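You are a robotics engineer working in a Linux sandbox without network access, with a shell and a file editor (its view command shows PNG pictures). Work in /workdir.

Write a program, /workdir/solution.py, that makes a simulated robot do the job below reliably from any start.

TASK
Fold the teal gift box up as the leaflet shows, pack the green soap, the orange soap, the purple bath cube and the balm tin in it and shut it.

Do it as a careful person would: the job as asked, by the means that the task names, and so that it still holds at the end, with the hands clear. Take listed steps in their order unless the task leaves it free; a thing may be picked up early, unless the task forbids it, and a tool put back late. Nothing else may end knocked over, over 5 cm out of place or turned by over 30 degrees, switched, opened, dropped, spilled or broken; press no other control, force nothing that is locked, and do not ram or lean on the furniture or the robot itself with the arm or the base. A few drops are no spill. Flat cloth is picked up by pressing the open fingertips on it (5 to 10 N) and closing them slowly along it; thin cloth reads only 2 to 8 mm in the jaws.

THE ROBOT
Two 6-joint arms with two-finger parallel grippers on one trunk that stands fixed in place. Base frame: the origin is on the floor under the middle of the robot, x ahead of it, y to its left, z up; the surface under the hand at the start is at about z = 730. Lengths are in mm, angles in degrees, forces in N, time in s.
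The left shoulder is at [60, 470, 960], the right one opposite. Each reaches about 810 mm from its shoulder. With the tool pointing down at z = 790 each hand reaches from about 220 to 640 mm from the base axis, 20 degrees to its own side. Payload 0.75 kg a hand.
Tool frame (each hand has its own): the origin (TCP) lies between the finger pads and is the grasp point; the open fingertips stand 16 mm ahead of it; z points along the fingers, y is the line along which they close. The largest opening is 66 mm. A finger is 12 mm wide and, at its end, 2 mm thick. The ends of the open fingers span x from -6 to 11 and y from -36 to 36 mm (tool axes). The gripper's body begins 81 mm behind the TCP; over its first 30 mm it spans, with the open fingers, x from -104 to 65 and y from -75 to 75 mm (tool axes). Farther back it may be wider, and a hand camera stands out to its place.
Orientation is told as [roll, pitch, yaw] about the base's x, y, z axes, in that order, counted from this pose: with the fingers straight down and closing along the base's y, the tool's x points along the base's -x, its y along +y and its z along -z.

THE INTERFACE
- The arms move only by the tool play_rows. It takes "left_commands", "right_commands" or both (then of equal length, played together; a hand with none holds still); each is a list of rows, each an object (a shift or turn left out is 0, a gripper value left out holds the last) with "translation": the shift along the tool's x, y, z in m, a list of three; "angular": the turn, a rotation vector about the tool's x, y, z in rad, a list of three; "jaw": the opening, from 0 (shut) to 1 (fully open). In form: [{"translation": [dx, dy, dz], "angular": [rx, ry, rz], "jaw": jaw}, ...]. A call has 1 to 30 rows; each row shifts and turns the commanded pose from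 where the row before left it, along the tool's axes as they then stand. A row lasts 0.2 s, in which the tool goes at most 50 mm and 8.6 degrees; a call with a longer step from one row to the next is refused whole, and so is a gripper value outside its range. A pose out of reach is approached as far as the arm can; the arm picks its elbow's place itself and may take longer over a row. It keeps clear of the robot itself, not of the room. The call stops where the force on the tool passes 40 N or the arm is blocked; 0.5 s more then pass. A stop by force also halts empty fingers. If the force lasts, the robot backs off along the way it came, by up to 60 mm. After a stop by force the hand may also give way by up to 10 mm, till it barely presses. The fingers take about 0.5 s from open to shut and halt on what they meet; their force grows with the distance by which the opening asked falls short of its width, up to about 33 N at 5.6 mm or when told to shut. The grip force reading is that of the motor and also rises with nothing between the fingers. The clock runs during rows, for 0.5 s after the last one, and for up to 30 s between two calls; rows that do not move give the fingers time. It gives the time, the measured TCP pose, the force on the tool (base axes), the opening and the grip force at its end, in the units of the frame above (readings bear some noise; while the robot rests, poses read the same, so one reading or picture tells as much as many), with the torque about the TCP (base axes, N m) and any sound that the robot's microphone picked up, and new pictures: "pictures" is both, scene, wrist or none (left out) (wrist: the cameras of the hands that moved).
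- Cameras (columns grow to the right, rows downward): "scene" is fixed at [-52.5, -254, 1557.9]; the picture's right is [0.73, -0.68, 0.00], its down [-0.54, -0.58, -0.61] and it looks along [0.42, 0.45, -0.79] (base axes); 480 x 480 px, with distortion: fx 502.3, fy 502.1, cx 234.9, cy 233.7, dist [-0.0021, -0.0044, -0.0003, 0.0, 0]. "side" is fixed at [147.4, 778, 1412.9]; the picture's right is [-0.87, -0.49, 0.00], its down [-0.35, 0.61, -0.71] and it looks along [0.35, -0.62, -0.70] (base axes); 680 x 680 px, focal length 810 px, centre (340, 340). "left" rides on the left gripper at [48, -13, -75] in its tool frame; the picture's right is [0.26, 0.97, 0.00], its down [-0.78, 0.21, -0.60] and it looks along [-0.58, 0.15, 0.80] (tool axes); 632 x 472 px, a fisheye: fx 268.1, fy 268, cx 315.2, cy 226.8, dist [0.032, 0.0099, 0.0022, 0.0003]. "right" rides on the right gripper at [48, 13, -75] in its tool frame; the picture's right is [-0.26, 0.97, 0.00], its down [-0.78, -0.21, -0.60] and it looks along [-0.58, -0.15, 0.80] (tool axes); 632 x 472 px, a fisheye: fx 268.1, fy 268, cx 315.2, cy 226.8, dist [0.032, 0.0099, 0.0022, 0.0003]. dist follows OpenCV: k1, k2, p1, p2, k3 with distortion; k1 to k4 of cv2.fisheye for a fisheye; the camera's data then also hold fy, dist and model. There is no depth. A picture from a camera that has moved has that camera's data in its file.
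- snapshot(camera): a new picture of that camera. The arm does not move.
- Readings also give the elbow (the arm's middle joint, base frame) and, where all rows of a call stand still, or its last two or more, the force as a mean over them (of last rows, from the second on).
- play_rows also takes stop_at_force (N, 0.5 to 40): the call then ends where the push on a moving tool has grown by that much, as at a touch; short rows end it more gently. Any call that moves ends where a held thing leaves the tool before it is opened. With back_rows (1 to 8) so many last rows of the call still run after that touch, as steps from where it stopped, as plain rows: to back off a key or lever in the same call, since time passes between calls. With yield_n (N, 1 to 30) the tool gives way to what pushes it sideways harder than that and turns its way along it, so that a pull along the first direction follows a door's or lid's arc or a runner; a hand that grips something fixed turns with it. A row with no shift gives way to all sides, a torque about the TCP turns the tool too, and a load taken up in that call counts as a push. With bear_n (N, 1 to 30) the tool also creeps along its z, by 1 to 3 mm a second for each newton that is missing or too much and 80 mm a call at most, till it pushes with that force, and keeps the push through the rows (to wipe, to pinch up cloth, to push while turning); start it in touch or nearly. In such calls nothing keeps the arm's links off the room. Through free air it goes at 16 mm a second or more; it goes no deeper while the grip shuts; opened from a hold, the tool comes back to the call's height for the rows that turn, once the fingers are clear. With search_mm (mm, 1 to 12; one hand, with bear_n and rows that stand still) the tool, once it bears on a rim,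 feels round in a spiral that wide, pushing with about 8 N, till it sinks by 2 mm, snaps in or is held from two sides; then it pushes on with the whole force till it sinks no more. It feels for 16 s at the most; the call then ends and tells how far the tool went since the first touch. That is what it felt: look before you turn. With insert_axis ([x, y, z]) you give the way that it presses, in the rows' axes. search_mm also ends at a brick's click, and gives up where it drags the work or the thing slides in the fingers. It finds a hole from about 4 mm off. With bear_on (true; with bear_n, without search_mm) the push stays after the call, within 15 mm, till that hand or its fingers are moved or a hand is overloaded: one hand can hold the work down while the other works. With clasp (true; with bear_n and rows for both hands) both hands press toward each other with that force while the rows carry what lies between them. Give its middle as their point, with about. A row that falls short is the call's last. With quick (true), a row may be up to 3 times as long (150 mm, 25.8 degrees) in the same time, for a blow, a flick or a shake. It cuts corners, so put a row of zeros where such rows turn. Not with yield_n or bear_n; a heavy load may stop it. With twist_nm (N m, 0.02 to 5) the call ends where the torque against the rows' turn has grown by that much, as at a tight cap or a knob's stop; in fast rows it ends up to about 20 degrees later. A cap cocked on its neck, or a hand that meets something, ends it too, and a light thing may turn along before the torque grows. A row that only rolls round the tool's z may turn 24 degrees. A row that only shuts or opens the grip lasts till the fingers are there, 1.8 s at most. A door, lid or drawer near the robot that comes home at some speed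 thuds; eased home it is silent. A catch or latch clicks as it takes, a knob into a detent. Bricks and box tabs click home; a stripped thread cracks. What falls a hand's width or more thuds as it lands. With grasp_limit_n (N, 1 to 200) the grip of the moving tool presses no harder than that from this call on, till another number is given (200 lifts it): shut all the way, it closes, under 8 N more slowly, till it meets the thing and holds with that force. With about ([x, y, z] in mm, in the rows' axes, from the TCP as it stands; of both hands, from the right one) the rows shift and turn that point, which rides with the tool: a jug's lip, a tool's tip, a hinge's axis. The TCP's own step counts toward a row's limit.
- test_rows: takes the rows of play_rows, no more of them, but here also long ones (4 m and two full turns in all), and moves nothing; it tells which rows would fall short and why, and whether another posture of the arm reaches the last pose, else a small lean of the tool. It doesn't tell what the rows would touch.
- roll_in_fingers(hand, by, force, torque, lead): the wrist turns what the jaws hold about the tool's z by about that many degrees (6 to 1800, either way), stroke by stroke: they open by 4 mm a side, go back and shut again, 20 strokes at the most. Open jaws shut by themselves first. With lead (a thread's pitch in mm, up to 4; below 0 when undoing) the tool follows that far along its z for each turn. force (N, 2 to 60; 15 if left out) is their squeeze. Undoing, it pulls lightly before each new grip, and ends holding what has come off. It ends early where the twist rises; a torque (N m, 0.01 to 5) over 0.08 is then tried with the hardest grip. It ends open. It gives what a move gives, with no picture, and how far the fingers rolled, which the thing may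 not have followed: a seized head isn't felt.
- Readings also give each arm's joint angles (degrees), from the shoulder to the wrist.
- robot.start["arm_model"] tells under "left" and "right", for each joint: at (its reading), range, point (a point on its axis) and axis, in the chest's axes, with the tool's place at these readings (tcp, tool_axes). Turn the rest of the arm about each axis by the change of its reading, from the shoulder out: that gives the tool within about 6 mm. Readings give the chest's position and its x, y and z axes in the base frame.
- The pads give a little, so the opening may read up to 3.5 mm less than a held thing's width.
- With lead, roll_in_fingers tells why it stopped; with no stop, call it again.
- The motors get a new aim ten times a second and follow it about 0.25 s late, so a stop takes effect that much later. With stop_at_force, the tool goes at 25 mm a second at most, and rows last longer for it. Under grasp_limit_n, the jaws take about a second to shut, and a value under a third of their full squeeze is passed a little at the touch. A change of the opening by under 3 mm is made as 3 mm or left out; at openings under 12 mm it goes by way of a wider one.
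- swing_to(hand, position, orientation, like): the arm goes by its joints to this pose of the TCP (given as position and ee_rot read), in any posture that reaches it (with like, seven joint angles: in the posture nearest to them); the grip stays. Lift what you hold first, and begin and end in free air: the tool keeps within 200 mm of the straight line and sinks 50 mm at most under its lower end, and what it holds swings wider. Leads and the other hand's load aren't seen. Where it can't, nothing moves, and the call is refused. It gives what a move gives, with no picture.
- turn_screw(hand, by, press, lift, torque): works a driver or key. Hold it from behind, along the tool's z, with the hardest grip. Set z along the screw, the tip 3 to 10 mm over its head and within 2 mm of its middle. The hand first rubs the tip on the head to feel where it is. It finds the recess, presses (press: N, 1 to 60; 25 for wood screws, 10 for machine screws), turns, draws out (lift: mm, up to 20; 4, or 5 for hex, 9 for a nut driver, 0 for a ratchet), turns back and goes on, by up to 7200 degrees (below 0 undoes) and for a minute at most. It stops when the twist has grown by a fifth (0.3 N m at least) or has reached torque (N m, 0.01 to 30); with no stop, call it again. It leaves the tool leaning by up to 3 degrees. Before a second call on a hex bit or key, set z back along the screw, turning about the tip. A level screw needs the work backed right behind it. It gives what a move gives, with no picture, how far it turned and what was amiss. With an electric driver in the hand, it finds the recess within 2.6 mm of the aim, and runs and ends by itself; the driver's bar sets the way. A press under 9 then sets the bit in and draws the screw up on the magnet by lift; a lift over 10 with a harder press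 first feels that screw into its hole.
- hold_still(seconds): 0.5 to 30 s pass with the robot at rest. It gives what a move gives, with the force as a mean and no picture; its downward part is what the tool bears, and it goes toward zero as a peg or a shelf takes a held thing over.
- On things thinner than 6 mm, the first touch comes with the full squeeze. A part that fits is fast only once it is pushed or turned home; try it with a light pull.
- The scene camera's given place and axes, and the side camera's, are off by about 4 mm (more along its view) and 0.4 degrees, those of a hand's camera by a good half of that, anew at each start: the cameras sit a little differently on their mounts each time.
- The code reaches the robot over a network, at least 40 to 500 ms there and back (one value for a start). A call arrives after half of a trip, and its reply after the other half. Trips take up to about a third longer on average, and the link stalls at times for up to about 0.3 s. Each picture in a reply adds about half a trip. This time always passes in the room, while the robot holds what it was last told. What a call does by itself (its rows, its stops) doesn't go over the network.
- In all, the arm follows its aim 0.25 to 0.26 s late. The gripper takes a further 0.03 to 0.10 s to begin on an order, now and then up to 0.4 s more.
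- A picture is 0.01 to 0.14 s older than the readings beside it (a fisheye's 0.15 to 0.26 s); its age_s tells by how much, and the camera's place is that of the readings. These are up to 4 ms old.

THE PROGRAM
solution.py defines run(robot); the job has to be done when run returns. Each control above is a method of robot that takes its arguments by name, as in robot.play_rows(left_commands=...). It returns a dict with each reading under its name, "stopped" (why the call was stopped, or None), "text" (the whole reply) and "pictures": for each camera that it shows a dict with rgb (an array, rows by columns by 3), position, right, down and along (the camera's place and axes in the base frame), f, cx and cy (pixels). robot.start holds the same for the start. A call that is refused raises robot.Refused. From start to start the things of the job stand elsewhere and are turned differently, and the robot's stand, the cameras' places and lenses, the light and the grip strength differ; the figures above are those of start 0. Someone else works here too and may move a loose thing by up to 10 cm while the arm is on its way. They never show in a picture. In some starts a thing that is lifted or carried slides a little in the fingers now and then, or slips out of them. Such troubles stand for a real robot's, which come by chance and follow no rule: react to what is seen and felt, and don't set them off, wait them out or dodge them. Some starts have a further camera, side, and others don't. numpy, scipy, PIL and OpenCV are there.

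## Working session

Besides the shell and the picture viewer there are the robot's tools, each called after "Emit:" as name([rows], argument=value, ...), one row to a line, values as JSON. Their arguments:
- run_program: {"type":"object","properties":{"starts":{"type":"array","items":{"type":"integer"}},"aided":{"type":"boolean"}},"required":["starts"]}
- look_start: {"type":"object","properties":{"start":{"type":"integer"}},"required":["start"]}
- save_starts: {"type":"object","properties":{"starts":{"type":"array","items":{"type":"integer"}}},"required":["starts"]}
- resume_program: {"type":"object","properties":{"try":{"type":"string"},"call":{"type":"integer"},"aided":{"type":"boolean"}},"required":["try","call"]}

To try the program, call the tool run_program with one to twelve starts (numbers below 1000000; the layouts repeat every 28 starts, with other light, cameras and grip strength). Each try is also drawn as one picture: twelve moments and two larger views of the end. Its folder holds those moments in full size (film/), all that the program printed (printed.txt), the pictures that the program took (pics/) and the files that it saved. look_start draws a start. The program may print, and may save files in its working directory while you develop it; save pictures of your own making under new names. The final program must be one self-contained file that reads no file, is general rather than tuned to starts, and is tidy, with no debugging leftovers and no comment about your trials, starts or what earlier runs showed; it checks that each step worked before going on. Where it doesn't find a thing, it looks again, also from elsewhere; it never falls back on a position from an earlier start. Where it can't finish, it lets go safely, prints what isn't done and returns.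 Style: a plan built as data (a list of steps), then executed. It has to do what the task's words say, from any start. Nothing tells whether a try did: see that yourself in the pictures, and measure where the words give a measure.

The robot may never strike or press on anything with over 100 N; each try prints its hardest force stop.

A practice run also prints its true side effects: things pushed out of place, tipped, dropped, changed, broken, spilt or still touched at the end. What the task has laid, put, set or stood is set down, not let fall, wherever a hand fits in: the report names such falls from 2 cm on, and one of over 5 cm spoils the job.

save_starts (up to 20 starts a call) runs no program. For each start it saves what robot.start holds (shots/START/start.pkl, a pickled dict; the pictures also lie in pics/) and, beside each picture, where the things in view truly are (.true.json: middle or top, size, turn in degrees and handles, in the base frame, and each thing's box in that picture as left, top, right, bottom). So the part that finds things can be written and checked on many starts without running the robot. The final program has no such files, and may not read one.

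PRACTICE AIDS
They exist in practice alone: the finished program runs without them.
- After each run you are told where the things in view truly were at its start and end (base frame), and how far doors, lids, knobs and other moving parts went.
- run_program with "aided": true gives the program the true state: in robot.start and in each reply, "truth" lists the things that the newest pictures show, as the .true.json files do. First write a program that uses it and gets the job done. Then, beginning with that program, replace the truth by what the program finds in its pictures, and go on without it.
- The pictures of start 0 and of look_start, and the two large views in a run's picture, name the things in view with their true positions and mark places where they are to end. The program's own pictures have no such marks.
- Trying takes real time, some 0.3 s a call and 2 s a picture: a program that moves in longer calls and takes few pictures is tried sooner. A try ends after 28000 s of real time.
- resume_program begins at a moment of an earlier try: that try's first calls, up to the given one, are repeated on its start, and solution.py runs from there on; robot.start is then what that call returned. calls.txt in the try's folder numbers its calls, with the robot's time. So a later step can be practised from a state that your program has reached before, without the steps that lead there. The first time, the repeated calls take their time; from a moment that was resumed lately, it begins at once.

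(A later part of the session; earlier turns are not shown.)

```bash
cd /workdir; cat src/f_survey.py src/g_handling.py
```

```text
CELL = 4.0
GRID = np.stack(np.meshgrid(np.arange(100, 760, CELL), np.arange(-560, 760, CELL), indexing="ij"), -1)
ITEM_HEIGHT, BOARD = 18.0, 8.0
# Length and width of each thing to be packed.
ITEMS = {"green soap": (50, 33), "orange soap": (50, 33), "purple bath cube": (36, 36), "balm tin": (37, 37)}


def from_above(view, image, z, grid=GRID):
    """An image of a view (a picture and its camera's pose), laid out on a level grid; 0 outside the picture."""
    picture, camera = view
    local = apply(inverse(camera), np.dstack([grid, np.full(grid.shape[:2], z)]))
    return sample(image, picture.pixels(local)) * picture.shows(local)


def find_blank(views):
    """Place and turn of the flat blank, and how much of its outline was seen."""
    card = np.clip(sum(from_above(view, view[0].card, TABLE) for view in views), -1, 1).astype(np.float32)
    best = (0.0, None)
    for yaw in range(-180, 180, 3):
        inside = np.zeros((151, 151), np.uint8)
        for *_, outline in PANELS.values():
            corners = np.array(outline) @ turn(Z, yaw)[:2, :2].T / CELL + 75
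            cv2.fillConvexPoly(inside, corners[:, ::-1].round().astype(np.int32), 1)
        near = cv2.dilate(inside, np.ones((15, 15), np.uint8))
        score = cv2.filter2D(card, -1, (2.0 * inside - near) / near.sum(), borderType=cv2.BORDER_CONSTANT)
        if score.max() > best[0]:
            best = (score.max(), vec(*GRID.reshape(-1, 2)[score.argmax()], yaw))
    return best


def likeness(picture, item):
    """How much each pixel has of an item's colour; reds count by what they have beyond the table's wood."""
    smooth = cv2.GaussianBlur(picture.rgb, (0, 0), 0.8)
    red, green, blue = np.moveaxis(smooth / (smooth.sum(2, keepdims=True) + 30), 2, 0)
    wood = (picture.card < -0.9) & (red > blue + 0.05)
    ruddy = red - green - (np.median((red - green)[wood]) if wood.sum() > 2000 else 0.05)
    colour = {
        "green soap": np.minimum(green - red + 0.01, 1.5 * (red - blue)) / 0.09,
        "orange soap": np.minimum(ruddy - 0.025, 2 * (green - blue) - 0.14) / 0.1 * (smooth[..., 0] > 70),
        "purple bath cube": np.minimum(blue - green - 0.01, 5 * (red - green + 0.02)) / 0.09,
        "balm tin": (ruddy - 3 * np.maximum(green - blue, 0) - 0.02) / 0.15,
    }[item]
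    return np.clip(colour, 0, 1).astype(np.float32)


def find_item(views, item, near=None):
    """How clearly an item stands out at its likeliest place, near a point or within the arms' reach, and that place."""
    total = 0
    for view in views:
        colour = from_above(view, likeness(view[0], item), TABLE + BOARD + ITEM_HEIGHT / 2)
        contrast = cv2.GaussianBlur(colour, (0, 0), 3.0) - cv2.GaussianBlur(colour, (0, 0), 8.0)
        total = total + contrast - 0.5 * cv2.GaussianBlur(colour, (0, 0), 14.0)
    total = total * ((GRID[..., 0] > 215) & (norm(GRID) < 700) if near is None else norm(GRID - near) < 40)
    return total.max(), GRID.reshape(-1, 2)[total.argmax()]


def map_clearance(views, box, items):
    """For each cell, the distance to the nearest thing that stands on the table."""
    distance = norm(GRID - box[:2, 3])
    bare, odd = np.zeros(GRID.shape[:2], bool), np.zeros(GRID.shape[:2], bool)
    for view in views:
        rgb = cv2.GaussianBlur(view[0].rgb, (0, 0), 1.0)
        warmth = from_above(view, (rgb[..., 0] - rgb[..., 2]) / (rgb[..., 0] + rgb[..., 2] + 10), TABLE)
        card = from_above(view, view[0].card, TABLE)
        ring = (card < -0.9) & (distance < 280)
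        if ring.sum() > 200:
            wood = np.median(warmth[ring])
            usual = (warmth > 0.4 * wood) & (warmth < wood + 0.22)
            bare |= (card < -0.9) & usual | (card > 0.9) & (distance < 300)
            odd |= (card < -0.9) & ~usual
    blocked = (odd & ~bare & (GRID[..., 0] > 330)).astype(np.uint8)
    blocked = cv2.morphologyEx(blocked, cv2.MORPH_OPEN, np.ones((5, 5), np.uint8))
    for place in items:
        blocked[norm(GRID - place) < 62] = 1
    blocked[GRID[..., 0] < 110] = 1
    return CELL * (cv2.distanceTransform(1 - blocked, cv2.DIST_L2, 5) - cv2.distanceTransform(blocked, cv2.DIST_L2, 5))
PARKED = {LEFT: tool(330, 430, 930), RIGHT: tool(310, -290, 930)}
SIDES = ("right side", "left side")
LEANS = {(flip, pitch): 14 * abs(pitch) for flip in (0, 180) for pitch in (0, 13, -13, 20, -20)}

# Where the box's middle has to lie for each kind of work: the best place, the ranges of x and y,
# and points in the box's frame where a hand needs room on the table.
STATIONS = {
    "sides": ((422, 235), (400, 448), (170, 340), [(165, 0), (-165, 0)]),
    "ears": ((352, 210), (335, 402), (185, 280), [(-55, -185), (74, -185)]),
    "front": ((342, 198), (325, 358), (175, 218), [(-50, -165), (0, -165)]),
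    "wings": ((425, 175), (400, 465), (110, 260), [(160, 186), (0, 292)]),
    "packing": ((340, 115), (324, 362), (100, 190), [(-70, -70)]),
    "shutting": ((342, 185), (325, 360), (168, 205), [(-70, -70)]),
}


def over(y, z, flip, pitch=0.0, roll=0.0, opening=0.0):
    """In a crease's frame: jaws that close across the crease, the inner finger's tip at y and z."""
    return shift(0, y, z) @ turn(X, roll) @ shift(y=opening / 2) @ turn(Y, pitch) @ turn(Z, flip) @ DOWN


def park(rig, hand):
    if norm(rig.goal(hand)[:3, 3] - PARKED[hand][:3, 3]) > 30:
        rig.travel(hand, PARKED[hand], max(130, rig.world.height() + 50) if hand == LEFT else 130, jaw=OPEN)


def camera_over(point, height, yaw=0.0, lean=0.0):
    return shift(*point[:2], TABLE + height) @ turn(Z, yaw) @ tool(48, 0, 0, 0, 0, lean)


def hover(rig, hand, point, height, yaw=0.0, lean=0.0):
    """Takes the hand's camera to a height over a point, or as near to it as the arm can."""
    shoulder = rig.arms[hand].chain.shoulder[:2]
    for nearer in np.arange(0, 0.6, 0.04):
        pose = camera_over(point + nearer * (shoulder + (330, 0) - point), height, yaw, lean)
        if rig.reach(hand, [pose]):
            return rig.travel(hand, pose, height, jaw=OPEN)
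    raise Failed(f"the {hand} camera can't be taken there")


def best_view(rig, height, used):
    """The left hand's pose at a height from which its camera would tell most about the box."""
    world, arm, options = rig.world, rig.arms[LEFT], []
    for x, y, yaw in product((-80, 0, 80), (-60, 20, 100, 180), (-90, 0, 90)):
        pose = camera_over(apply(world.box(), (x, y, 0)), height, yaw)
        for q in rig.reach(LEFT, [pose]):
            count, spreads = world.foresee(LEFT, q, arm.mount, arm.sight)
            cost = spreads[ANGLES].clip(1.5).sum() + 200 / (count + 1) + 0.004 * np.abs(q - arm.aim).sum()
            options.append((cost + 10 * sum(np.abs(q - other).max() < 14 for other in used), pose))
    if not options:
        raise Failed("the left camera can't be taken over the box")
    return min(options, key=lambda option: option[0])[1]


def inspect(rig):
    """Measures the box from above, from as many places as its uncertain panels need.

    Where it isn't found, looks again from higher up and searches more widely.
    """
    world, used, misses, view = rig.world, [], 0, None
    while len(used) < 4 + misses and misses < 4:
        height = min(max(160, world.height() + 40) + 30 * misses, 260)
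        rig.travel(LEFT, best_view(rig, height, used), height, jaw=OPEN)
        used.append(rig.arms[LEFT].aim)
        seen = rig.look(LEFT)
        view = seen or view
        if seen and set(world.unsure()) <= {"wall top"}:
            break
        if not view:
            world.loosen(*((8, 3), (25, 8), (35, 15), (35, 15))[misses])
            world.doubt(8, *(panel for panel in NAMES[1:] if world.spread(panel) > 2))
            misses += 1
    if not view:
        raise Failed("the box isn't found")
    return view


def approach(rig, hand, pose, jaw, height=100.0):
    """Takes the hand to pose() and looks from there; a box that isn't as expected is searched for first."""
    rig.world.loosen(1.5, 0.5)
    rig.travel(hand, pose(), height, jaw)
    if not rig.look(hand) and hand == LEFT and not rig.arms[RIGHT].push.any():
        rig.world.loosen(6, 2)
        inspect(rig)
        rig.travel(hand, pose(), height, jaw)
        rig.look(hand)


def hold(rig, hand, place, press, above=42.0, height=100.0):
    """Holds the box down with the shut fingertips at a place in its frame."""
    world = rig.world
    approach(rig, hand, lambda: world.box() @ shift(z=above) @ place, OPEN, height)
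    rig.stay(hand, jaw=0, hold=0, grasp_limit_n=200)
    rig.settle(hand, lambda: world.box() @ shift(z=8) @ place)
    rig.move(hand, world.box() @ place, step=4, push=-press * Z, hold=2)


def grip_card(rig, hand, force=200):
    rig.stay(hand, jaw=0, hold=0 if force > 30 else 3, grasp_limit_n=force)
    if rig.arms[hand].width > 5:
        raise Failed("the jaws didn't shut on the card")


def pinch(rig, panel, flip, pitch=0.0):
    """Straddles a raised panel, scoops it upright and grips it; gives the grip's pose in the crease's frame."""
    world, length = rig.world, LENGTH[panel]

    def straddle():
        """The panel's free edge, the fingertips' height, and the inner fingertip's place and the opening."""
        _, out, top = polar(length, max(world.angle(panel), 12))
        low = max(3.0, top - 21 + 1.5 * (54 - length) / 2)
        foot = out * low / top
        opening = np.clip(abs(out - foot) + 14, 24, OPEN)
        return top, low, (out + foot - opening) / 2, opening

    def above():
        top, _, inner, opening = straddle()
        return world.crease(panel) @ over(inner, top + 25, flip, pitch, 0, opening)

    def around():
        _, low, inner, opening = straddle()
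        return world.crease(panel) @ over(inner, low, flip, pitch, 0, opening)

    approach(rig, LEFT, above, straddle()[3], max(100, world.height() + 30))
    rig.move(LEFT, above(), jaw=straddle()[3], grasp_limit_n=200)
    rig.settle(LEFT, around, look=world.angle(panel) < 60)
    crease, angle, depth = world.crease(panel), max(world.angle(panel), 12), straddle()[0] - straddle()[1]
    poses, jaws = [], []
    for a in [angle] * 2 + list(steps(angle, 85, 6)) if angle < 80 else []:
        _, out, top = polar(length, a)
        gap = depth * cos(a) / sin(a)
        poses.append(crease @ over(out - gap, top - depth, flip, pitch, 0, gap))
        jaws.append(max(0.0, gap - 3))
    grip = over(0, length - depth, flip, pitch)
    rig.follow(LEFT, poses + [crease @ grip] * 2, jaw=jaws + [0, 0])
    grip_card(rig, LEFT)
    return grip


def on_table(points, places):
    """Points of the box's frame as complex numbers, with the box at each of the places."""
    return (points[:, :2] @ (1, 1j)) * np.exp(1j * np.radians(places[..., 2:])) + (places[..., :2] @ (1, 1j))[..., None]


def crowding(rig, points, places):
    """By how many mm points of the box's frame come too near to other things, with the box at each of the places."""
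    flat = on_table(points, places)
    cells = (np.stack([flat.real, flat.imag], -1) - GRID[0, 0]) / CELL
    room = sample(rig.clearance, cells[..., ::-1].clip(0, vec(*rig.clearance.shape[::-1]) - 1))
    room = np.where(points[:, 2] > 10, np.minimum(room, flat.real - 170), room)
    return np.maximum(0, 14 - room.min(-1))


def footprint(rig):
    return edge_points(placed_panels(np.eye(4), rig.world.x[ANGLES]))[::6]


def better_place(rig, station):
    """Where the box should be moved for a kind of work, or None if it lies well enough."""
    best, xs, ys, needed = STATIONS[station]
    points = np.vstack([footprint(rig), [(x, y, 0) for x, y in needed]])
    places = np.array([(x, y, 0) for x in np.linspace(xs[0] + 12, xs[1] - 10, 4) for y in np.arange(ys[0] + 10, ys[1] - 5, 5)])
    crowded = crowding(rig, points, places)
    choice = (6 * crowded + norm(places[:, :2] - best)).argmin()
    now = rig.world.x[BOX]
    inside = xs[0] < now[0] < xs[1] and ys[0] < now[1] < ys[1] and abs(wrap(now[2])) < 6
    near = norm(now[:2] - places[choice, :2]) < 14 or not (station == "packing" or rig.troubled)
    return None if inside and near and crowding(rig, points, now[None])[0] < crowded[choice] + 9 else places[choice]


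def strain(rig, points):
    """By how many mm points on the table, as complex numbers, lie beyond where the left hand works with ease."""
    distance = abs(points - rig.arms[LEFT].chain.shoulder[:2] @ (1, 1j))
    return np.maximum.reduce([distance - 565, 270 - distance, 262 - points.real]).clip(0)


def free_way(rig, goal, handle):
    """Poses that take the box to a place past the other things, with its point handle well within the arm's reach."""
    start, middle = rig.world.x[BOX], 48j
    share, ways, detours = np.linspace(0, 1, 41), [], []
    first, last = (place[0] + 1j * place[1] + middle * np.exp(1j * np.radians(place[2])) for place in (start, goal))
    spin = wrap(goal[2] - start[2])
    for spin in [spin] + [spin - 360 * np.sign(spin)] * int(abs(spin) > 140):
        for timing in ((0, 1), (0.3, 1), (0, 0.7), (0.3, 0.7)):
            yaw = start[2] + np.interp(share, timing, (0, spin))
            for bow in (x + 1j * y for x in range(-120, 121, 20) for y in range(-120, 121, 30)):
                centre = first + (last - first) * share + bow * np.minimum(1, 1.3 * sin(180 * share))
                centre = centre - middle * np.exp(1j * np.radians(yaw))
                ways.append(np.stack([centre.real, centre.imag, yaw], 1))
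                detours.append(abs(bow) + 10 * (timing != (0, 1)))
    ways = np.array(ways)
    crowded = crowding(rig, footprint(rig), ways[:, ::2])
    strained = strain(rig, on_table(handle[None], ways)).max((1, 2))
    way = ways[(crowded.max(1) + 2 * crowded.mean(1) + strained + 0.03 * np.array(detours)).argmin()]
    progress = np.r_[0, np.cumsum(norm(np.diff(way, axis=0) * (1, 1, 3)) + 1e-6)]
    return [lying(*(np.interp(done, progress, part) for part in way.T)) for done in steps(0, progress[-1], 12)]


def carry(rig, goal):
    """Takes the box by a raised side and slides it toward a place."""
    world = rig.world
    side = SIDES[0] if world.angle(SIDES[0]) > 60 else max(SIDES, key=world.angle)
    crease, before = CREASE[INDEX[side]], world.angle(side)
    way = [world.box()] + free_way(rig, goal, crease[:3, 3])

    def merit(lean):
        poses = [way[0] @ crease @ over(40 * cos(before), 3, *lean)] + [pose @ crease @ over(0, 33, *lean) for pose in way]
        found = rig.reach(LEFT, poses)
        return len(found) - 0.01 * LEANS[lean] + 0.03 * min([*map(rig.arms[LEFT].chain.margin, found), 20])

    grip = crease @ pinch(rig, side, *max(LEANS, key=merit))
    way = [shift(z=1.5) @ pose @ grip for pose in free_way(rig, goal, crease[:3, 3])]
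    rig.play(LEFT, rig.reach(LEFT, way, rig.arms[LEFT].aim), hold=1)
    world.put(rig.tip(LEFT) @ inverse(grip), 7, 3)
    world.attempt(side, max(before, 48), 8 if before < 70 else 2)
    rig.release(LEFT, OPEN if before < 70 else 26)
    rig.withdraw(LEFT, height=max(120, world.height() + 30))


def make_room(rig, station):
    """Brings the box to where a kind of work can be done, unless it is there."""
    for _ in range(4):
        goal, rig.troubled = better_place(rig, station), False
        if goal is None:
            return
        carry(rig, goal)
        inspect(rig)
    raise Failed("the box doesn't stay where it is put")


def slide(rig, move):
    """Drags the flat blank along with the fingertips pressed on it."""
    world, place = rig.world, tool(0, 45, CARD / 2, -rig.world.x[2])
    hold(rig, LEFT, place, 9)
    rig.move(LEFT, shift(*move) @ rig.goal(LEFT), step=12, push=-9 * Z, hold=1)
    world.put(rig.tip(LEFT) @ inverse(place), 9, 3)
    rig.withdraw(LEFT)


def survey(rig):
    """Finds the blank, learns the left arm's errors from it and maps what else stands on the table."""
    world = rig.world
    for hand in HANDS:
        rig.travel(hand, PARKED[hand], 200, jaw=OPEN)
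    views = rig.fixed_views()
    seen, place = find_blank(views)
    if seen < 0.6:
        hover(rig, LEFT, vec(400, 220), 270)
        seen, place = find_blank(views + [rig.view(LEFT)])
    if seen < 0.5:
        raise Failed("the blank isn't found")
    world.put(lying(*place), 0, 0)
    rig.places = {item: find_item(views, item)[1] for item in ITEMS}
    for offset, height, yaw, lean in (((0, 40), 170, 0, 0), ((-20, 0), 120, 80, 15), ((20, 90), 120, -80, -15)):
        hover(rig, LEFT, apply(world.box(), (*offset, 0))[:2], height, yaw, lean)
        views.append(rig.look(LEFT) or inspect(rig))
    rig.clearance = map_clearance(views, world.box(), rig.places.values())


def acquaint_right(rig):
    """Learns the right arm's errors from a few looks at the box."""
    park(rig, LEFT)
    for place in (tool(0, -260, 170, 90, -10, -20), tool(-60, -250, 120, 45, -10, -25), tool(-40, -220, 100, 0, -15, -25)):
        rig.travel(RIGHT, rig.world.box() @ place, 150, jaw=OPEN)
        rig.look(RIGHT)
```

```bash
cd /workdir; cat src/h_folding.py
```

```text
LIFTED = 17.0  # From this angle on a finger gets behind a panel.
FRONT, LID = ("front wall", "wall top", "inner wall"), ("back wall", "lid", "lid flap")
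LID_PLACE, LID_SPAN = 63.0, 36.0  # Where a finger guides the lid: from the lid's middle line and from its end.


def spring_back(angle):
    """Where a crease comes to rest after it has been held at an angle."""
    return 0.59 * angle - 2


def lever_stance(rig, panel, overbend=None):
    """How the jaws take a panel for levering: its crease, the free edge, the inner tip's distance, the opening and the rolls."""
    world, length = rig.world, LENGTH[panel]
    crease, angle = world.crease(panel), world.angle(panel)
    if panel == "inner wall":
        crease, angle = world.box() @ CREASE[INDEX[panel]], angle + 1.1 * world.angle("wall top")
    _, out, top = polar(length, np.clip(angle, 0, 90))
    play = 4.5 if top < 2 else 6.0
    back = min(OPEN - out - play, 10 if top < 2 else 30)
    rolls = np.arange(15, 37.0 if angle > 35 else 47.0)
    reached = 90 + rolls + np.degrees(np.arcsin(back * cos(rolls) / length))
    roll = rolls[np.abs(reached - (overbend or 180)).argmin()]
    return crease, top, back, back + out + play, np.clip(0.6 * top - 2.7, -1.5, 2.5), roll


def lever_poses(rig, panel, flip, pitch, overbend=None):
    crease, _, back, opening, _, roll = lever_stance(rig, panel, overbend)
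    return [crease @ over(-back, CARD / 2, flip, pitch, r, opening) for r in np.linspace(0, roll, 5)]


def lever(rig, panel, overbend=None):
    """Raises a panel with one fingertip planted inside its crease and the other behind its free edge.

    The jaws roll over the planted tip. Given an angle to overbend to, they then shut on the panel.
    """
    world, length = rig.world, LENGTH[panel]
    leans = {lean: cost + 70 * rig.stances[panel, lean[0]] * (not overbend) for lean, cost in LEANS.items()}
    flip, pitch = rig.easiest(LEFT, leans, lambda lean: lever_poses(rig, panel, *lean, overbend))

    def hovering(height):
        crease, top, back, opening, tilt, _ = lever_stance(rig, panel, overbend)
        return crease @ over(-back, 6 if height is None else top + height, flip, pitch, tilt, opening)

    approach(rig, LEFT, lambda: hovering(25), lever_stance(rig, panel)[3])
    rig.move(LEFT, hovering(25), jaw=lever_stance(rig, panel)[3], grasp_limit_n=200)
    rig.settle(LEFT, lambda: hovering(None), 2, look=True)
    crease, top, back, opening, tilt, roll = lever_stance(rig, panel, overbend)
    flat, low, inner = top < 2, top < 15, 1 if flip else -1
    if flat:
        tilt += (0, -1, 1)[rig.stances[panel, flip] % 3]
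        rig.stances[panel, flip] += 1

    def planted(width, r, z=CARD / 2):
        return crease @ over(-back, z + 2 * sin(max(r, 0)), flip, pitch, r, width)

    finger = 0 if flat else inner * opening / 2
    rig.move(LEFT, planted(opening, tilt), step=2, jaw=opening, push=-2 * Z, finger=finger)
    rig.stay(LEFT, hold=1, push=-(14 if low else 11) * Z, finger=finger)
    if low:
        snug = np.sqrt(length ** 2 - top ** 2) + back - 4
        rig.stay(LEFT, jaw=snug, hold=0, grasp_limit_n=14 if flat else 7, push=-14 * Z, finger=finger)
    rolls = np.r_[tilt, steps(tilt, 22, 1.8), steps(22, roll, 4)] if low else np.r_[tilt, steps(tilt, roll, 4)]
    firm = 19 if top < 5 else 14 if low else 11
    presses = np.interp(rolls, (0, 8, 20, 34), (min(firm, 14), firm, firm, 11))
    contact = max(top - opening * sin(tilt), 1) + back * sin(rolls)
    gaps = np.maximum(np.sqrt((length ** 2 - contact ** 2).clip(0)) + back * cos(rolls), back / cos(roll) + 5)
    world.loosen(7, 2.5)
    world.expect(panel, max(world.angle(panel), 8) + 6, 14)
    rig.follow(LEFT, list(map(planted, gaps, rolls)), jaw=gaps - (12 if low else 3),
               push=-np.outer(presses, Z), finger=inner * gaps[-1] / 2, grasp_limit_n=8)
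    width = gaps[-1]
    if overbend and contact[-1] > 0.72 * length:
        wedge = 90 - roll - np.degrees(np.arcsin(back * cos(roll) / length))
        widths = steps(width, back * sin(wedge) / sin(wedge + roll) + CARD, 4)
        width = widths[-1]
        world.expect(panel, spring_back(180 - wedge) - 4, 10)
        rig.follow(LEFT, [planted(w, roll) for w in widths], jaw=np.r_[widths[:-1], 0],
                   push=-10 * Z, finger=inner * width / 2, grasp_limit_n=20, hold=2)
        rig.wait(5)
    widths = steps(width, OPEN, 14)
    easing = [planted(w, roll - 10 * (k + 1) / len(widths), 6) for k, w in enumerate(widths)]
    rig.follow(LEFT, [planted(width, roll, 2), planted(width, roll, 4)] + easing, jaw=[None, None, *widths], grasp_limit_n=200)
    rig.release(LEFT, OPEN)
    rig.move(LEFT, crease @ over(-back - 5, length + 20, flip, pitch, roll / 2, OPEN))


def bend(rig, panel, angle):
    """Pinches a raised panel and holds it overbent for a while."""
    world = rig.world
    flip, pitch = rig.easiest(LEFT, LEANS, lambda lean: [
        world.crease(panel) @ pose for pose in [over(30, 5, *lean)] +
        [turn(X, a) @ over(0, 32, *lean) for a in np.linspace(0, angle - 90, 6)]])
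    before = world.angle(panel)
    grip, crease = pinch(rig, panel, flip, pitch), world.crease(panel)
    world.loosen(7, 2.5)
    world.attempt(panel, max(before, spring_back(angle)), 10)
    rig.follow(LEFT, [crease @ turn(X, a) @ grip for a in steps(0, angle - 90, 5)], push=-2 * Z, hold=1)
    rig.wait(5)
    rig.follow(LEFT, [crease @ turn(X, a) @ grip for a in steps(angle - 90, 2, 8)])
    rig.release(LEFT, 24 if angle > 130 else OPEN)
    rig.withdraw(LEFT)


def lift_a_side(rig):
    """Levers up a side, so that the blank can be taken by it; if none is well placed, slides the blank first."""
    now = rig.world.x[BOX]
    moves = vec(*product(range(-100, 101, 20), range(-100, 101, 20), [0]))
    bother = sum(crowding(rig, footprint(rig), now + share * moves) for share in (0.5, 1)) / 4
    costs = []
    for side in SIDES:
        points = apply(CREASE[INDEX[side]], [(0, LENGTH[side], 0), (0, -150, 0)])
        costs.append(strain(rig, on_table(points, now + moves)).max(1) + 0.5 * crowding(rig, points[:1], now + moves) + bother
                     + 0.05 * norm(moves) + 6 * moves.any(1) - 0.3 * rig.world.angle(side))
    side, choice = np.unravel_index(np.argmin(costs), np.shape(costs))
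    if moves[choice].any():
        slide(rig, moves[choice])
    else:
        lever(rig, SIDES[side])
    inspect(rig)


def stand_up(rig, panel, rest, station):
    """One stroke toward leaving a panel standing at about the angle rest."""
    make_room(rig, station)
    angle, needed = rig.world.angle(panel), (rest + 2) / 0.59
    if angle < LIFTED:
        lever(rig, panel)
    elif angle < 68:
        bend(rig, panel, min(needed, 147))
    else:
        lever(rig, panel, needed + 4)
    inspect(rig)


def turn_ear(rig, ear):
    """Pinches an ear from above and swings it in, well past square."""
    world, side, hinge = rig.world, PANELS[ear][0], CREASE[INDEX[ear]]
    right, back = np.sign(hinge[:2, 3])

    def at(angle, depth=20.0, level=True):
        grip = frame([right * back * Y, -back * Z, -right * X], (right * (143.5 - depth), back * 90.2, 0))
        pose, foot = world.panels()[INDEX[side]] @ turn(hinge[:3, 0], angle, hinge[:3, 3]) @ grip, world.crease(side)
        tilted = turn(foot[:3, 0], 84 - world.angle(side), foot[:3, 3]) @ pose
        return tilted if level else frame(tilted[:3, :3].T, pose[:3, 3])

    approach(rig, LEFT, lambda: at(world.angle(ear), -25, False), 26)
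    start = world.angle(ear)
    rig.move(LEFT, at(start, -5, False))
    rig.settle(LEFT, lambda: at(start, level=False))
    grip_card(rig, LEFT)
    world.attempt(ear, 84, 12)
    world.doubt(3, side)
    world.loosen(2.5, 1.5)
    rig.follow(LEFT, [at(a) for a in steps(start, 152, 7)], hold=1)
    rig.wait(5)
    rig.follow(LEFT, [at(a) for a in steps(152, 88, 8)])
    rig.release(LEFT, 22)
    rig.move(LEFT, at(88, -30))


def turn_ears(rig, ears, x):
    """Swings ears in while the right hand holds the blank down by its inner wall, at x."""
    world = rig.world
    make_room(rig, "ears")
    if world.looks[RIGHT] < 3:
        acquaint_right(rig)
    places = {lean: tool(x, -161, CARD / 2, 0, -9 * (lean > 25), -lean) for lean in range(21, 52, 5)}
    lean = rig.easiest(RIGHT, {lean: 4 * abs(lean - 31) for lean in places},
                       lambda lean: [shift(z=z) @ world.box() @ places[lean] for z in (42, 0)])
    hold(rig, RIGHT, places[lean], 13, height=70)
    for ear in ears:
        if world.angle(ear) < 76:
            turn_ear(rig, ear)
    inspect(rig)
    rig.withdraw(RIGHT, height=70)


def at_front(rig, u, z, roll, lean=4.0, opening=0.0):
    """The right hand at the front wall, rolled toward its shoulder; its outer fingertip is u inside the crease, z over it."""
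    return rig.world.box() @ tool(-25, u - 59.6, z, 0, lean, -roll) @ shift(y=opening / 2)


def hold_base(rig):
    hold(rig, LEFT, tool(0, 25, CARD / 2, 90, 0, 26), 11, above=75, height=120)


def start_front(rig):
    """Lifts the front wall part way by the inner wall, while the left hand holds the base."""
    world = rig.world

    def at(angle, out=33.0):
        slope = 55 + 0.12 * angle
        _, y, z = polar(53.9, angle) + polar(4.9, angle + 3) + polar(out, slope)
        return at_front(rig, -y, z, 90 - slope, 2)

    hold_base(rig)
    start = world.angle("front wall")
    approach(rig, RIGHT, lambda: at(start, 90), 64)
    rig.move(RIGHT, at(start, 55))
    rig.settle(RIGHT, lambda: at(start))
    grip_card(rig, RIGHT)
    world.expect("front wall", 18, 9)
    world.expect("wall top", 3, 2)
    world.expect("inner wall", max(world.angle("inner wall"), 22), 9)
    world.loosen(4, 1.5)
    rig.follow(RIGHT, [at(a) for a in steps(start, 55, 7)], push=3 * Z, hold=1)
    rig.wait(4)
    rig.follow(RIGHT, [at(a) for a in steps(55, 30, 8)])
    rig.release(RIGHT, 30)
    rig.move(RIGHT, at(30, 80), jaw=OPEN)
    rig.withdraw(LEFT, height=130)
    park(rig, RIGHT)


def curl(rig):
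    """Overbends the inner wall toward the base, so that it stays about square to the front wall."""
    world = rig.world

    def at(slope, flip, least, depth=22.0):
        wall = np.interp(slope, (105, 135), (world.angle("front wall"), 2))
        _, y, z = polar(53.9, wall) + polar(4.9, wall + 8) + polar(53 - depth, slope)
        return world.crease("front wall") @ over(y, z, flip, 0, max(slope, least) - 90)

    def slope():
        return sum(map(world.angle, FRONT))

    stance = rig.easiest(LEFT, {(flip, least): 12 * least for flip in (0, 180) for least in (70, 76, 82, 88)}, lambda stance: [
        at(slope(), *stance, -20), *(at(a, *stance) for a in np.linspace(slope(), 145, 5))])
    approach(rig, LEFT, lambda: at(slope(), *stance, -20), 48, 120)
    rig.settle(LEFT, lambda: at(slope(), *stance))
    grip_card(rig, LEFT)
    there, back = steps(slope(), 145, 5), steps(145, 110, 6)
    world.attempt("inner wall", 72, 12)
    world.doubt(6, "front wall")
    world.loosen(6, 2.5)
    rig.follow(LEFT, [at(a, *stance) for a in there], push=-Z, hold=1)
    rig.wait(5)
    rig.follow(LEFT, [at(a, *stance) for a in back])
    rig.release(LEFT, 22)
    rig.follow(LEFT, line(rig.goal(LEFT), at(110, *stance, -25)))
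    rig.withdraw(LEFT, height=140)


def roll_over(rig):
    """The right hand pushes the front wall up, reaches over it and draws the inner wall down against it."""
    world, inward, wide, upright = rig.world, rig.world.box()[:3, 1], 50.0, 77.0

    def upper(u, z, opening=0.0):
        roll = np.interp(z, (8, 24), (32, 44))
        return at_front(rig, u - opening * cos(roll), z - opening * sin(roll), roll, 4, opening)

    def ridge(angle):
        return -58 * cos(angle), 58 * sin(angle)

    def outside(z, angle):
        return -z * cos(angle) / sin(angle) - CARD / 2

    def drawing(slope):
        """The outer finger rests on the front wall and the upper one on the inner wall, which is at this slope."""
        angle, out = np.interp(slope, (-60, -10), (86, upright)), np.interp(slope, (-70, -30, 0, 30), (31, 32, 35, 42))
        roll, lean = np.interp(slope, (-70, -30, 0), (20, 34, 44)), np.interp(slope, (-70, 0), (-20, 4))
        u, z = ridge(angle) + (polar(out, slope) + polar(2, slope + 90))[1:]
        low = 25.0
        for _ in range(4):
            opening = (u - outside(low, angle)) / cos(roll)
            low = z - opening * sin(roll)
        return at_front(rig, outside(low, angle), low, roll, lean, opening), opening

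    hold_base(rig)
    approach(rig, RIGHT, lambda: upper(-110, 70), OPEN, 110)
    rig.stay(RIGHT, jaw=0, hold=0, grasp_limit_n=200)
    start = min(world.angle("front wall"), upright - 10)
    u, low = ridge(start)[0], max(ridge(start)[1] - 12, 8)
    rig.move(RIGHT, upper(u - 40, low + 20))
    rig.settle(RIGHT, lambda: upper(u - 22, low))
    for panel, angle, spread in zip(FRONT, (60, 15, 85), (25, 12, 20)):
        world.expect(panel, angle, spread)
    world.doubt(4, *SIDES)
    angles = steps(start, upright - 5, 4)
    widths = [np.clip(1.6 * (a - 38), 0, wide) * (a > 45.5) for a in angles]
    rig.move(RIGHT, upper(u - 4, low), step=6)
    rig.follow(RIGHT, [upper(ridge(a)[0] - 1, max(low, ridge(a)[1] - 10), w) for a, w in zip(angles, widths)],
               jaw=widths, push=inward)
    crossing = vec((-19, 52, 58), (-19, 60, 64), (-17, 65, 66), (-11, 70, 66), (-2, 74, 66), (7, 77, 64), (13, 78, 60), (18, 79, 54))
    rig.follow(RIGHT, [upper(*point) for point in crossing], jaw=crossing[:, 2], hold=1)
    for slopes in np.array_split(steps(35, -68, 5), 4):
        poses, widths = zip(*map(drawing, slopes))
        rig.follow(RIGHT, poses, jaw=widths, push=-2 * Z, hold=1)
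        rig.check_place(RIGHT, 11)
    rig.stay(RIGHT, jaw=0, hold=2)
    rig.withdraw(LEFT)
    if not 3 < rig.arms[RIGHT].width < 10:
        raise Failed("the inner wall wasn't caught")
    pull = np.clip(world.x[1] - 150, 0, 70)
    while pull > 0 and crowding(rig, vec(*[(x, -60 - pull, 0) for x in range(-90, 91, 30)]), world.x[None, BOX])[0] > 8:
        pull -= 5
    rig.move(RIGHT, shift(*-pull * inward) @ rig.goal(RIGHT), step=8, push=-2 * Z, hold=1)
    world.put(shift(*-pull * inward) @ world.box(), 5, 2)
    rig.move(RIGHT, clamp(rig, -20), swing=3, push=-3 * Z, hold=2)


def clamp(rig, lean, z=24.0, opening=6.0):
    """The right hand astride the rolled wall, as upright as its reach allows."""
    def at(roll):
        return at_front(rig, 2.25 - opening / 2, z, roll, lean, opening)

    return at(rig.easiest(RIGHT, {roll: 12 * roll for roll in range(3, 25, 3)}, lambda roll: [at(roll)]))


def clamp_again(rig):
    """Takes the rolled wall between the right fingers from above."""
    approach(rig, RIGHT, lambda: shift(*10 * rig.world.box()[:3, 1]) @ clamp(rig, -20, 85, 50), 50)
    rig.settle(RIGHT, lambda: shift(*14 * rig.world.box()[:3, 1]) @ clamp(rig, -20, 24, 50))
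    rig.move(RIGHT, clamp(rig, -20), step=5, jaw=0, hold=3)


def press_tabs(rig):
    """With the inner wall held in lightly, one left fingertip presses the wall's top until the tabs click home."""
    world, clicks = rig.world, rig.clicks
    for panel, angle in zip(FRONT, (90, 55, 125)):
        world.expect(panel, angle, 2)
    for panel in NAMES[1:5]:
        world.expect(panel, 89, 1)
    rig.stay(RIGHT, jaw=12, hold=1)
    rig.move(RIGHT, turn(world.box()[:3, 1], -11, rig.goal(RIGHT)[:3, 3]) @ rig.goal(RIGHT), swing=3)
    rig.stay(RIGHT, jaw=0, hold=4, grasp_limit_n=5, push=-Z)
    place = tool(72, -56, 54, 90, 8, 18) @ shift(y=-34)
    world.loosen(4, 2)
    approach(rig, LEFT, lambda: world.box() @ shift(10, 30, 40) @ place, OPEN, 150)
    rig.settle(LEFT, lambda: world.box() @ shift(z=12) @ place, 2)
    for force in (8, 14, 20, 25, 28):
        rig.move(LEFT, world.box() @ place, push=-force * Z, finger=34, hold=4)
        if rig.clicks > clicks:
            break
    rig.release(RIGHT, 24)
    rig.move(LEFT, shift(z=5) @ rig.tip(LEFT), step=3)
    rig.move(LEFT, shift(0, 40, 50) @ rig.goal(LEFT))
    rig.withdraw(RIGHT)
    world.loosen(5, 2)
    for panel, angle, spread in zip(FRONT, (75, 35, 100), (20, 12, 15)):
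        world.expect(panel, *((90, 0.5) if rig.clicks else (angle, spread)))
    park(rig, RIGHT)


def fold_front(rig):
    """One stroke toward a front wall that is up, rolled over and locked."""
    wall, top, inner = map(rig.world.angle, FRONT)
    if wall + top + inner < LIFTED + 1:
        park(rig, RIGHT)
        lever(rig, "inner wall")
    elif wall > 75:
        clamp_again(rig)
        press_tabs(rig)
    else:
        make_room(rig, "front")
        if wall < 13:
            start_front(rig)
        elif top + inner < 62:
            curl(rig)
        else:
            rig.clicks = 0
            roll_over(rig)
            press_tabs(rig)
    inspect(rig)


def hold_front(rig):
    """The right hand holds the box down by the top of its front wall, with its camera turned out of the left hand's way."""
    def place(yaw, lean):
        pose = tool(0, 0, 0, yaw, lean, -46)
        corners = apply(pose, list(product((-4.8, 4.8), (-2.7, 2.7), [0])))
        return shift(*vec(-75, -57, 54) - corners[corners[:, 2].argmin()] * (0, 1, 1)) @ pose

    options = {(yaw, lean): cost + 10 * lean for yaw, cost in ((167, 0), (205, 0), (90, 60), (230, 60)) for lean in (3, 10, 17)}
    choice = rig.easiest(RIGHT, options, lambda option: [
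        rig.world.box() @ shift(*way) @ place(*option) for way in ((0, 0, 42), (0, 0, 0), (0, -36, 38))])
    hold(rig, RIGHT, place(*choice), 10)


def raise_back(rig):
    """Swings the back wall and the lid upright by a wing; they stay about half way up."""
    world = rig.world

    def at(angle, out=0.0):
        return world.box() @ turn(X, angle, 59.6 * Y) @ tool(87.3, 183, 30, 90, 0, 42 + angle / 9) @ shift(z=-out)

    make_room(rig, "packing")
    park(rig, LEFT)
    hold_front(rig)
    start = world.angle("back wall")
    approach(rig, LEFT, lambda: at(start, 50), 40, 110 + 2 * start)
    rig.settle(LEFT, lambda: at(start, 22))
    rig.move(LEFT, at(start), step=8, hold=1)
    grip_card(rig, LEFT, 12)
    world.attempt("back wall", 36, 14)
    world.doubt(2, "lid", "right lid wing")
    world.loosen(3, 1.5)
    rig.follow(LEFT, [at(a) for a in steps(start, 89, 5)], hold=1)
    rig.wait(4)
    rig.follow(LEFT, [at(a) for a in steps(89, 48, 6)])
    rig.release(LEFT, 26)
    rig.move(LEFT, at(48, 55))
    rig.withdraw(RIGHT)
    inspect(rig)


def astride(rig, lid, roll, opening):
    """The rear fingertip on the lid, LID_SPAN from its end; the jaws rolled forward from the lid's plane."""
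    point = vec(LID_PLACE, 59.6, 53.9) + polar(LENGTH["lid"] - LID_SPAN, 90 + lid) + polar(CARD / 2, lid)
    return rig.world.box() @ shift(*point) @ turn(X, lid + roll - 90) @ shift(y=-opening / 2) @ DOWN


def tuck_flap(rig):
    """Pushes the lid over from behind, folds its flap under between the fingers and leads that in behind the front wall."""
    world = rig.world

    def behind(back, lid, off=0.0):
        """The shut tips on the lid's back."""
        slope = back + lid
        point = (vec(LID_PLACE, 59.6, 0) + polar(53.9, back) + polar(np.interp(slope, (50, 80, 140), (105, 90, 77)), slope)
                 + polar(np.interp(slope, (40, 90, 140), (14, 3, 1)) + off, slope - 90))
        return world.box() @ tool(*point, 0, 0, np.interp(slope, (90, 140), (50, 44)))

    def folding(flap):
        """Roll and opening that put the front fingertip on the flap at this angle."""
        _, along, under = LID_SPAN * Y + CARD / 2 * Z + polar(27, flap) + polar(CARD / 2, flap - 90)
        return np.degrees(np.arctan2(under, along)), np.hypot(along, under)

    park(rig, RIGHT)
    make_room(rig, "shutting")
    park(rig, LEFT)
    hold_front(rig)
    back, lid = min(world.angle("back wall"), 90), min(world.angle("lid"), 50)
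    rig.travel(LEFT, shift(*35 * world.box()[:3, 1]) @ behind(back, lid, 14), world.height() + 60, jaw=0)
    rig.move(LEFT, behind(back, lid), step=10)
    for panel, angle, spread in zip(LID, (55, 45, 45), (15, 18, 15)):
        world.expect(panel, angle, spread)
    world.loosen(4, 2)
    rig.follow(LEFT, [behind(a, lid) for a in steps(back, 90, 5)] + [behind(90, a) for a in steps(lid, 50, 5)], hold=1)
    widths = [14, 28, 42, 58]
    rig.follow(LEFT, [astride(rig, 50, -4, w) for w in widths], jaw=widths, hold=1)
    rolls, widths = zip((2, 58), (8, 58), (14, 58), *map(folding, steps(37, 115, 7)))
    rig.follow(LEFT, [astride(rig, 50, r, w) for r, w in zip(rolls, widths)], jaw=widths, hold=1)
    roll, width = rolls[-1], widths[-1]
    rig.follow(LEFT, [astride(rig, a, roll, width) for a in steps(50, 73, 3)], hold=1)
    rig.check_place(LEFT, 11)
    rig.withdraw(RIGHT, 50)
    rig.follow(LEFT, [astride(rig, 73, r, width + 12) for r in steps(roll, -4, 6)], jaw=width + 12, hold=1)
    park(rig, RIGHT)
    rig.follow(LEFT, [astride(rig, a, -4, width + 12) for a in steps(73, 90, 3)], push=-3 * Z, hold=2)


def press_lid(rig):
    """Presses home a lid whose flap is in."""
    start = rig.world.angle("lid")
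    rig.travel(LEFT, astride(rig, start - 15, -4, 0), 130, jaw=0)
    rig.follow(LEFT, [astride(rig, a, -4, 0) for a in steps(start - 15, 90, 3)], push=-6 * Z, hold=3)


def shut_lid(rig):
    """One stroke toward a shut lid; whether the box's inside still shows tells where to look for the lid."""
    world = rig.world
    if world.angle("back wall") > 80 and world.angle("lid") > 72:
        press_lid(rig)
    else:
        tuck_flap(rig)
    rig.withdraw(LEFT, height=215)
    rig.wait(4)
    hover(rig, LEFT, apply(world.box(), (0, -50, 0))[:2], 215)
    view = rig.view(LEFT)
    inside = apply(world.box(), np.stack(np.meshgrid(np.arange(-60, 61, 2), np.arange(-40, 41, 2), [0]), -1)[:, :, 0])
    bare = (from_above(view, view[0].card, TABLE + 40, inside[..., :2]) < 0).astype(np.uint8)
    covered = not cv2.erode(bare, np.ones((8, 8), np.uint8), borderValue=0).any()
    for panel, *guess in zip(LID, *((88, 85, 88), (2, 7, 3)) if covered else ((52, 48, 42), (10, 10, 12))):
        world.expect(panel, *guess)
    world.loosen(8, 3)
    inspect(rig)
```

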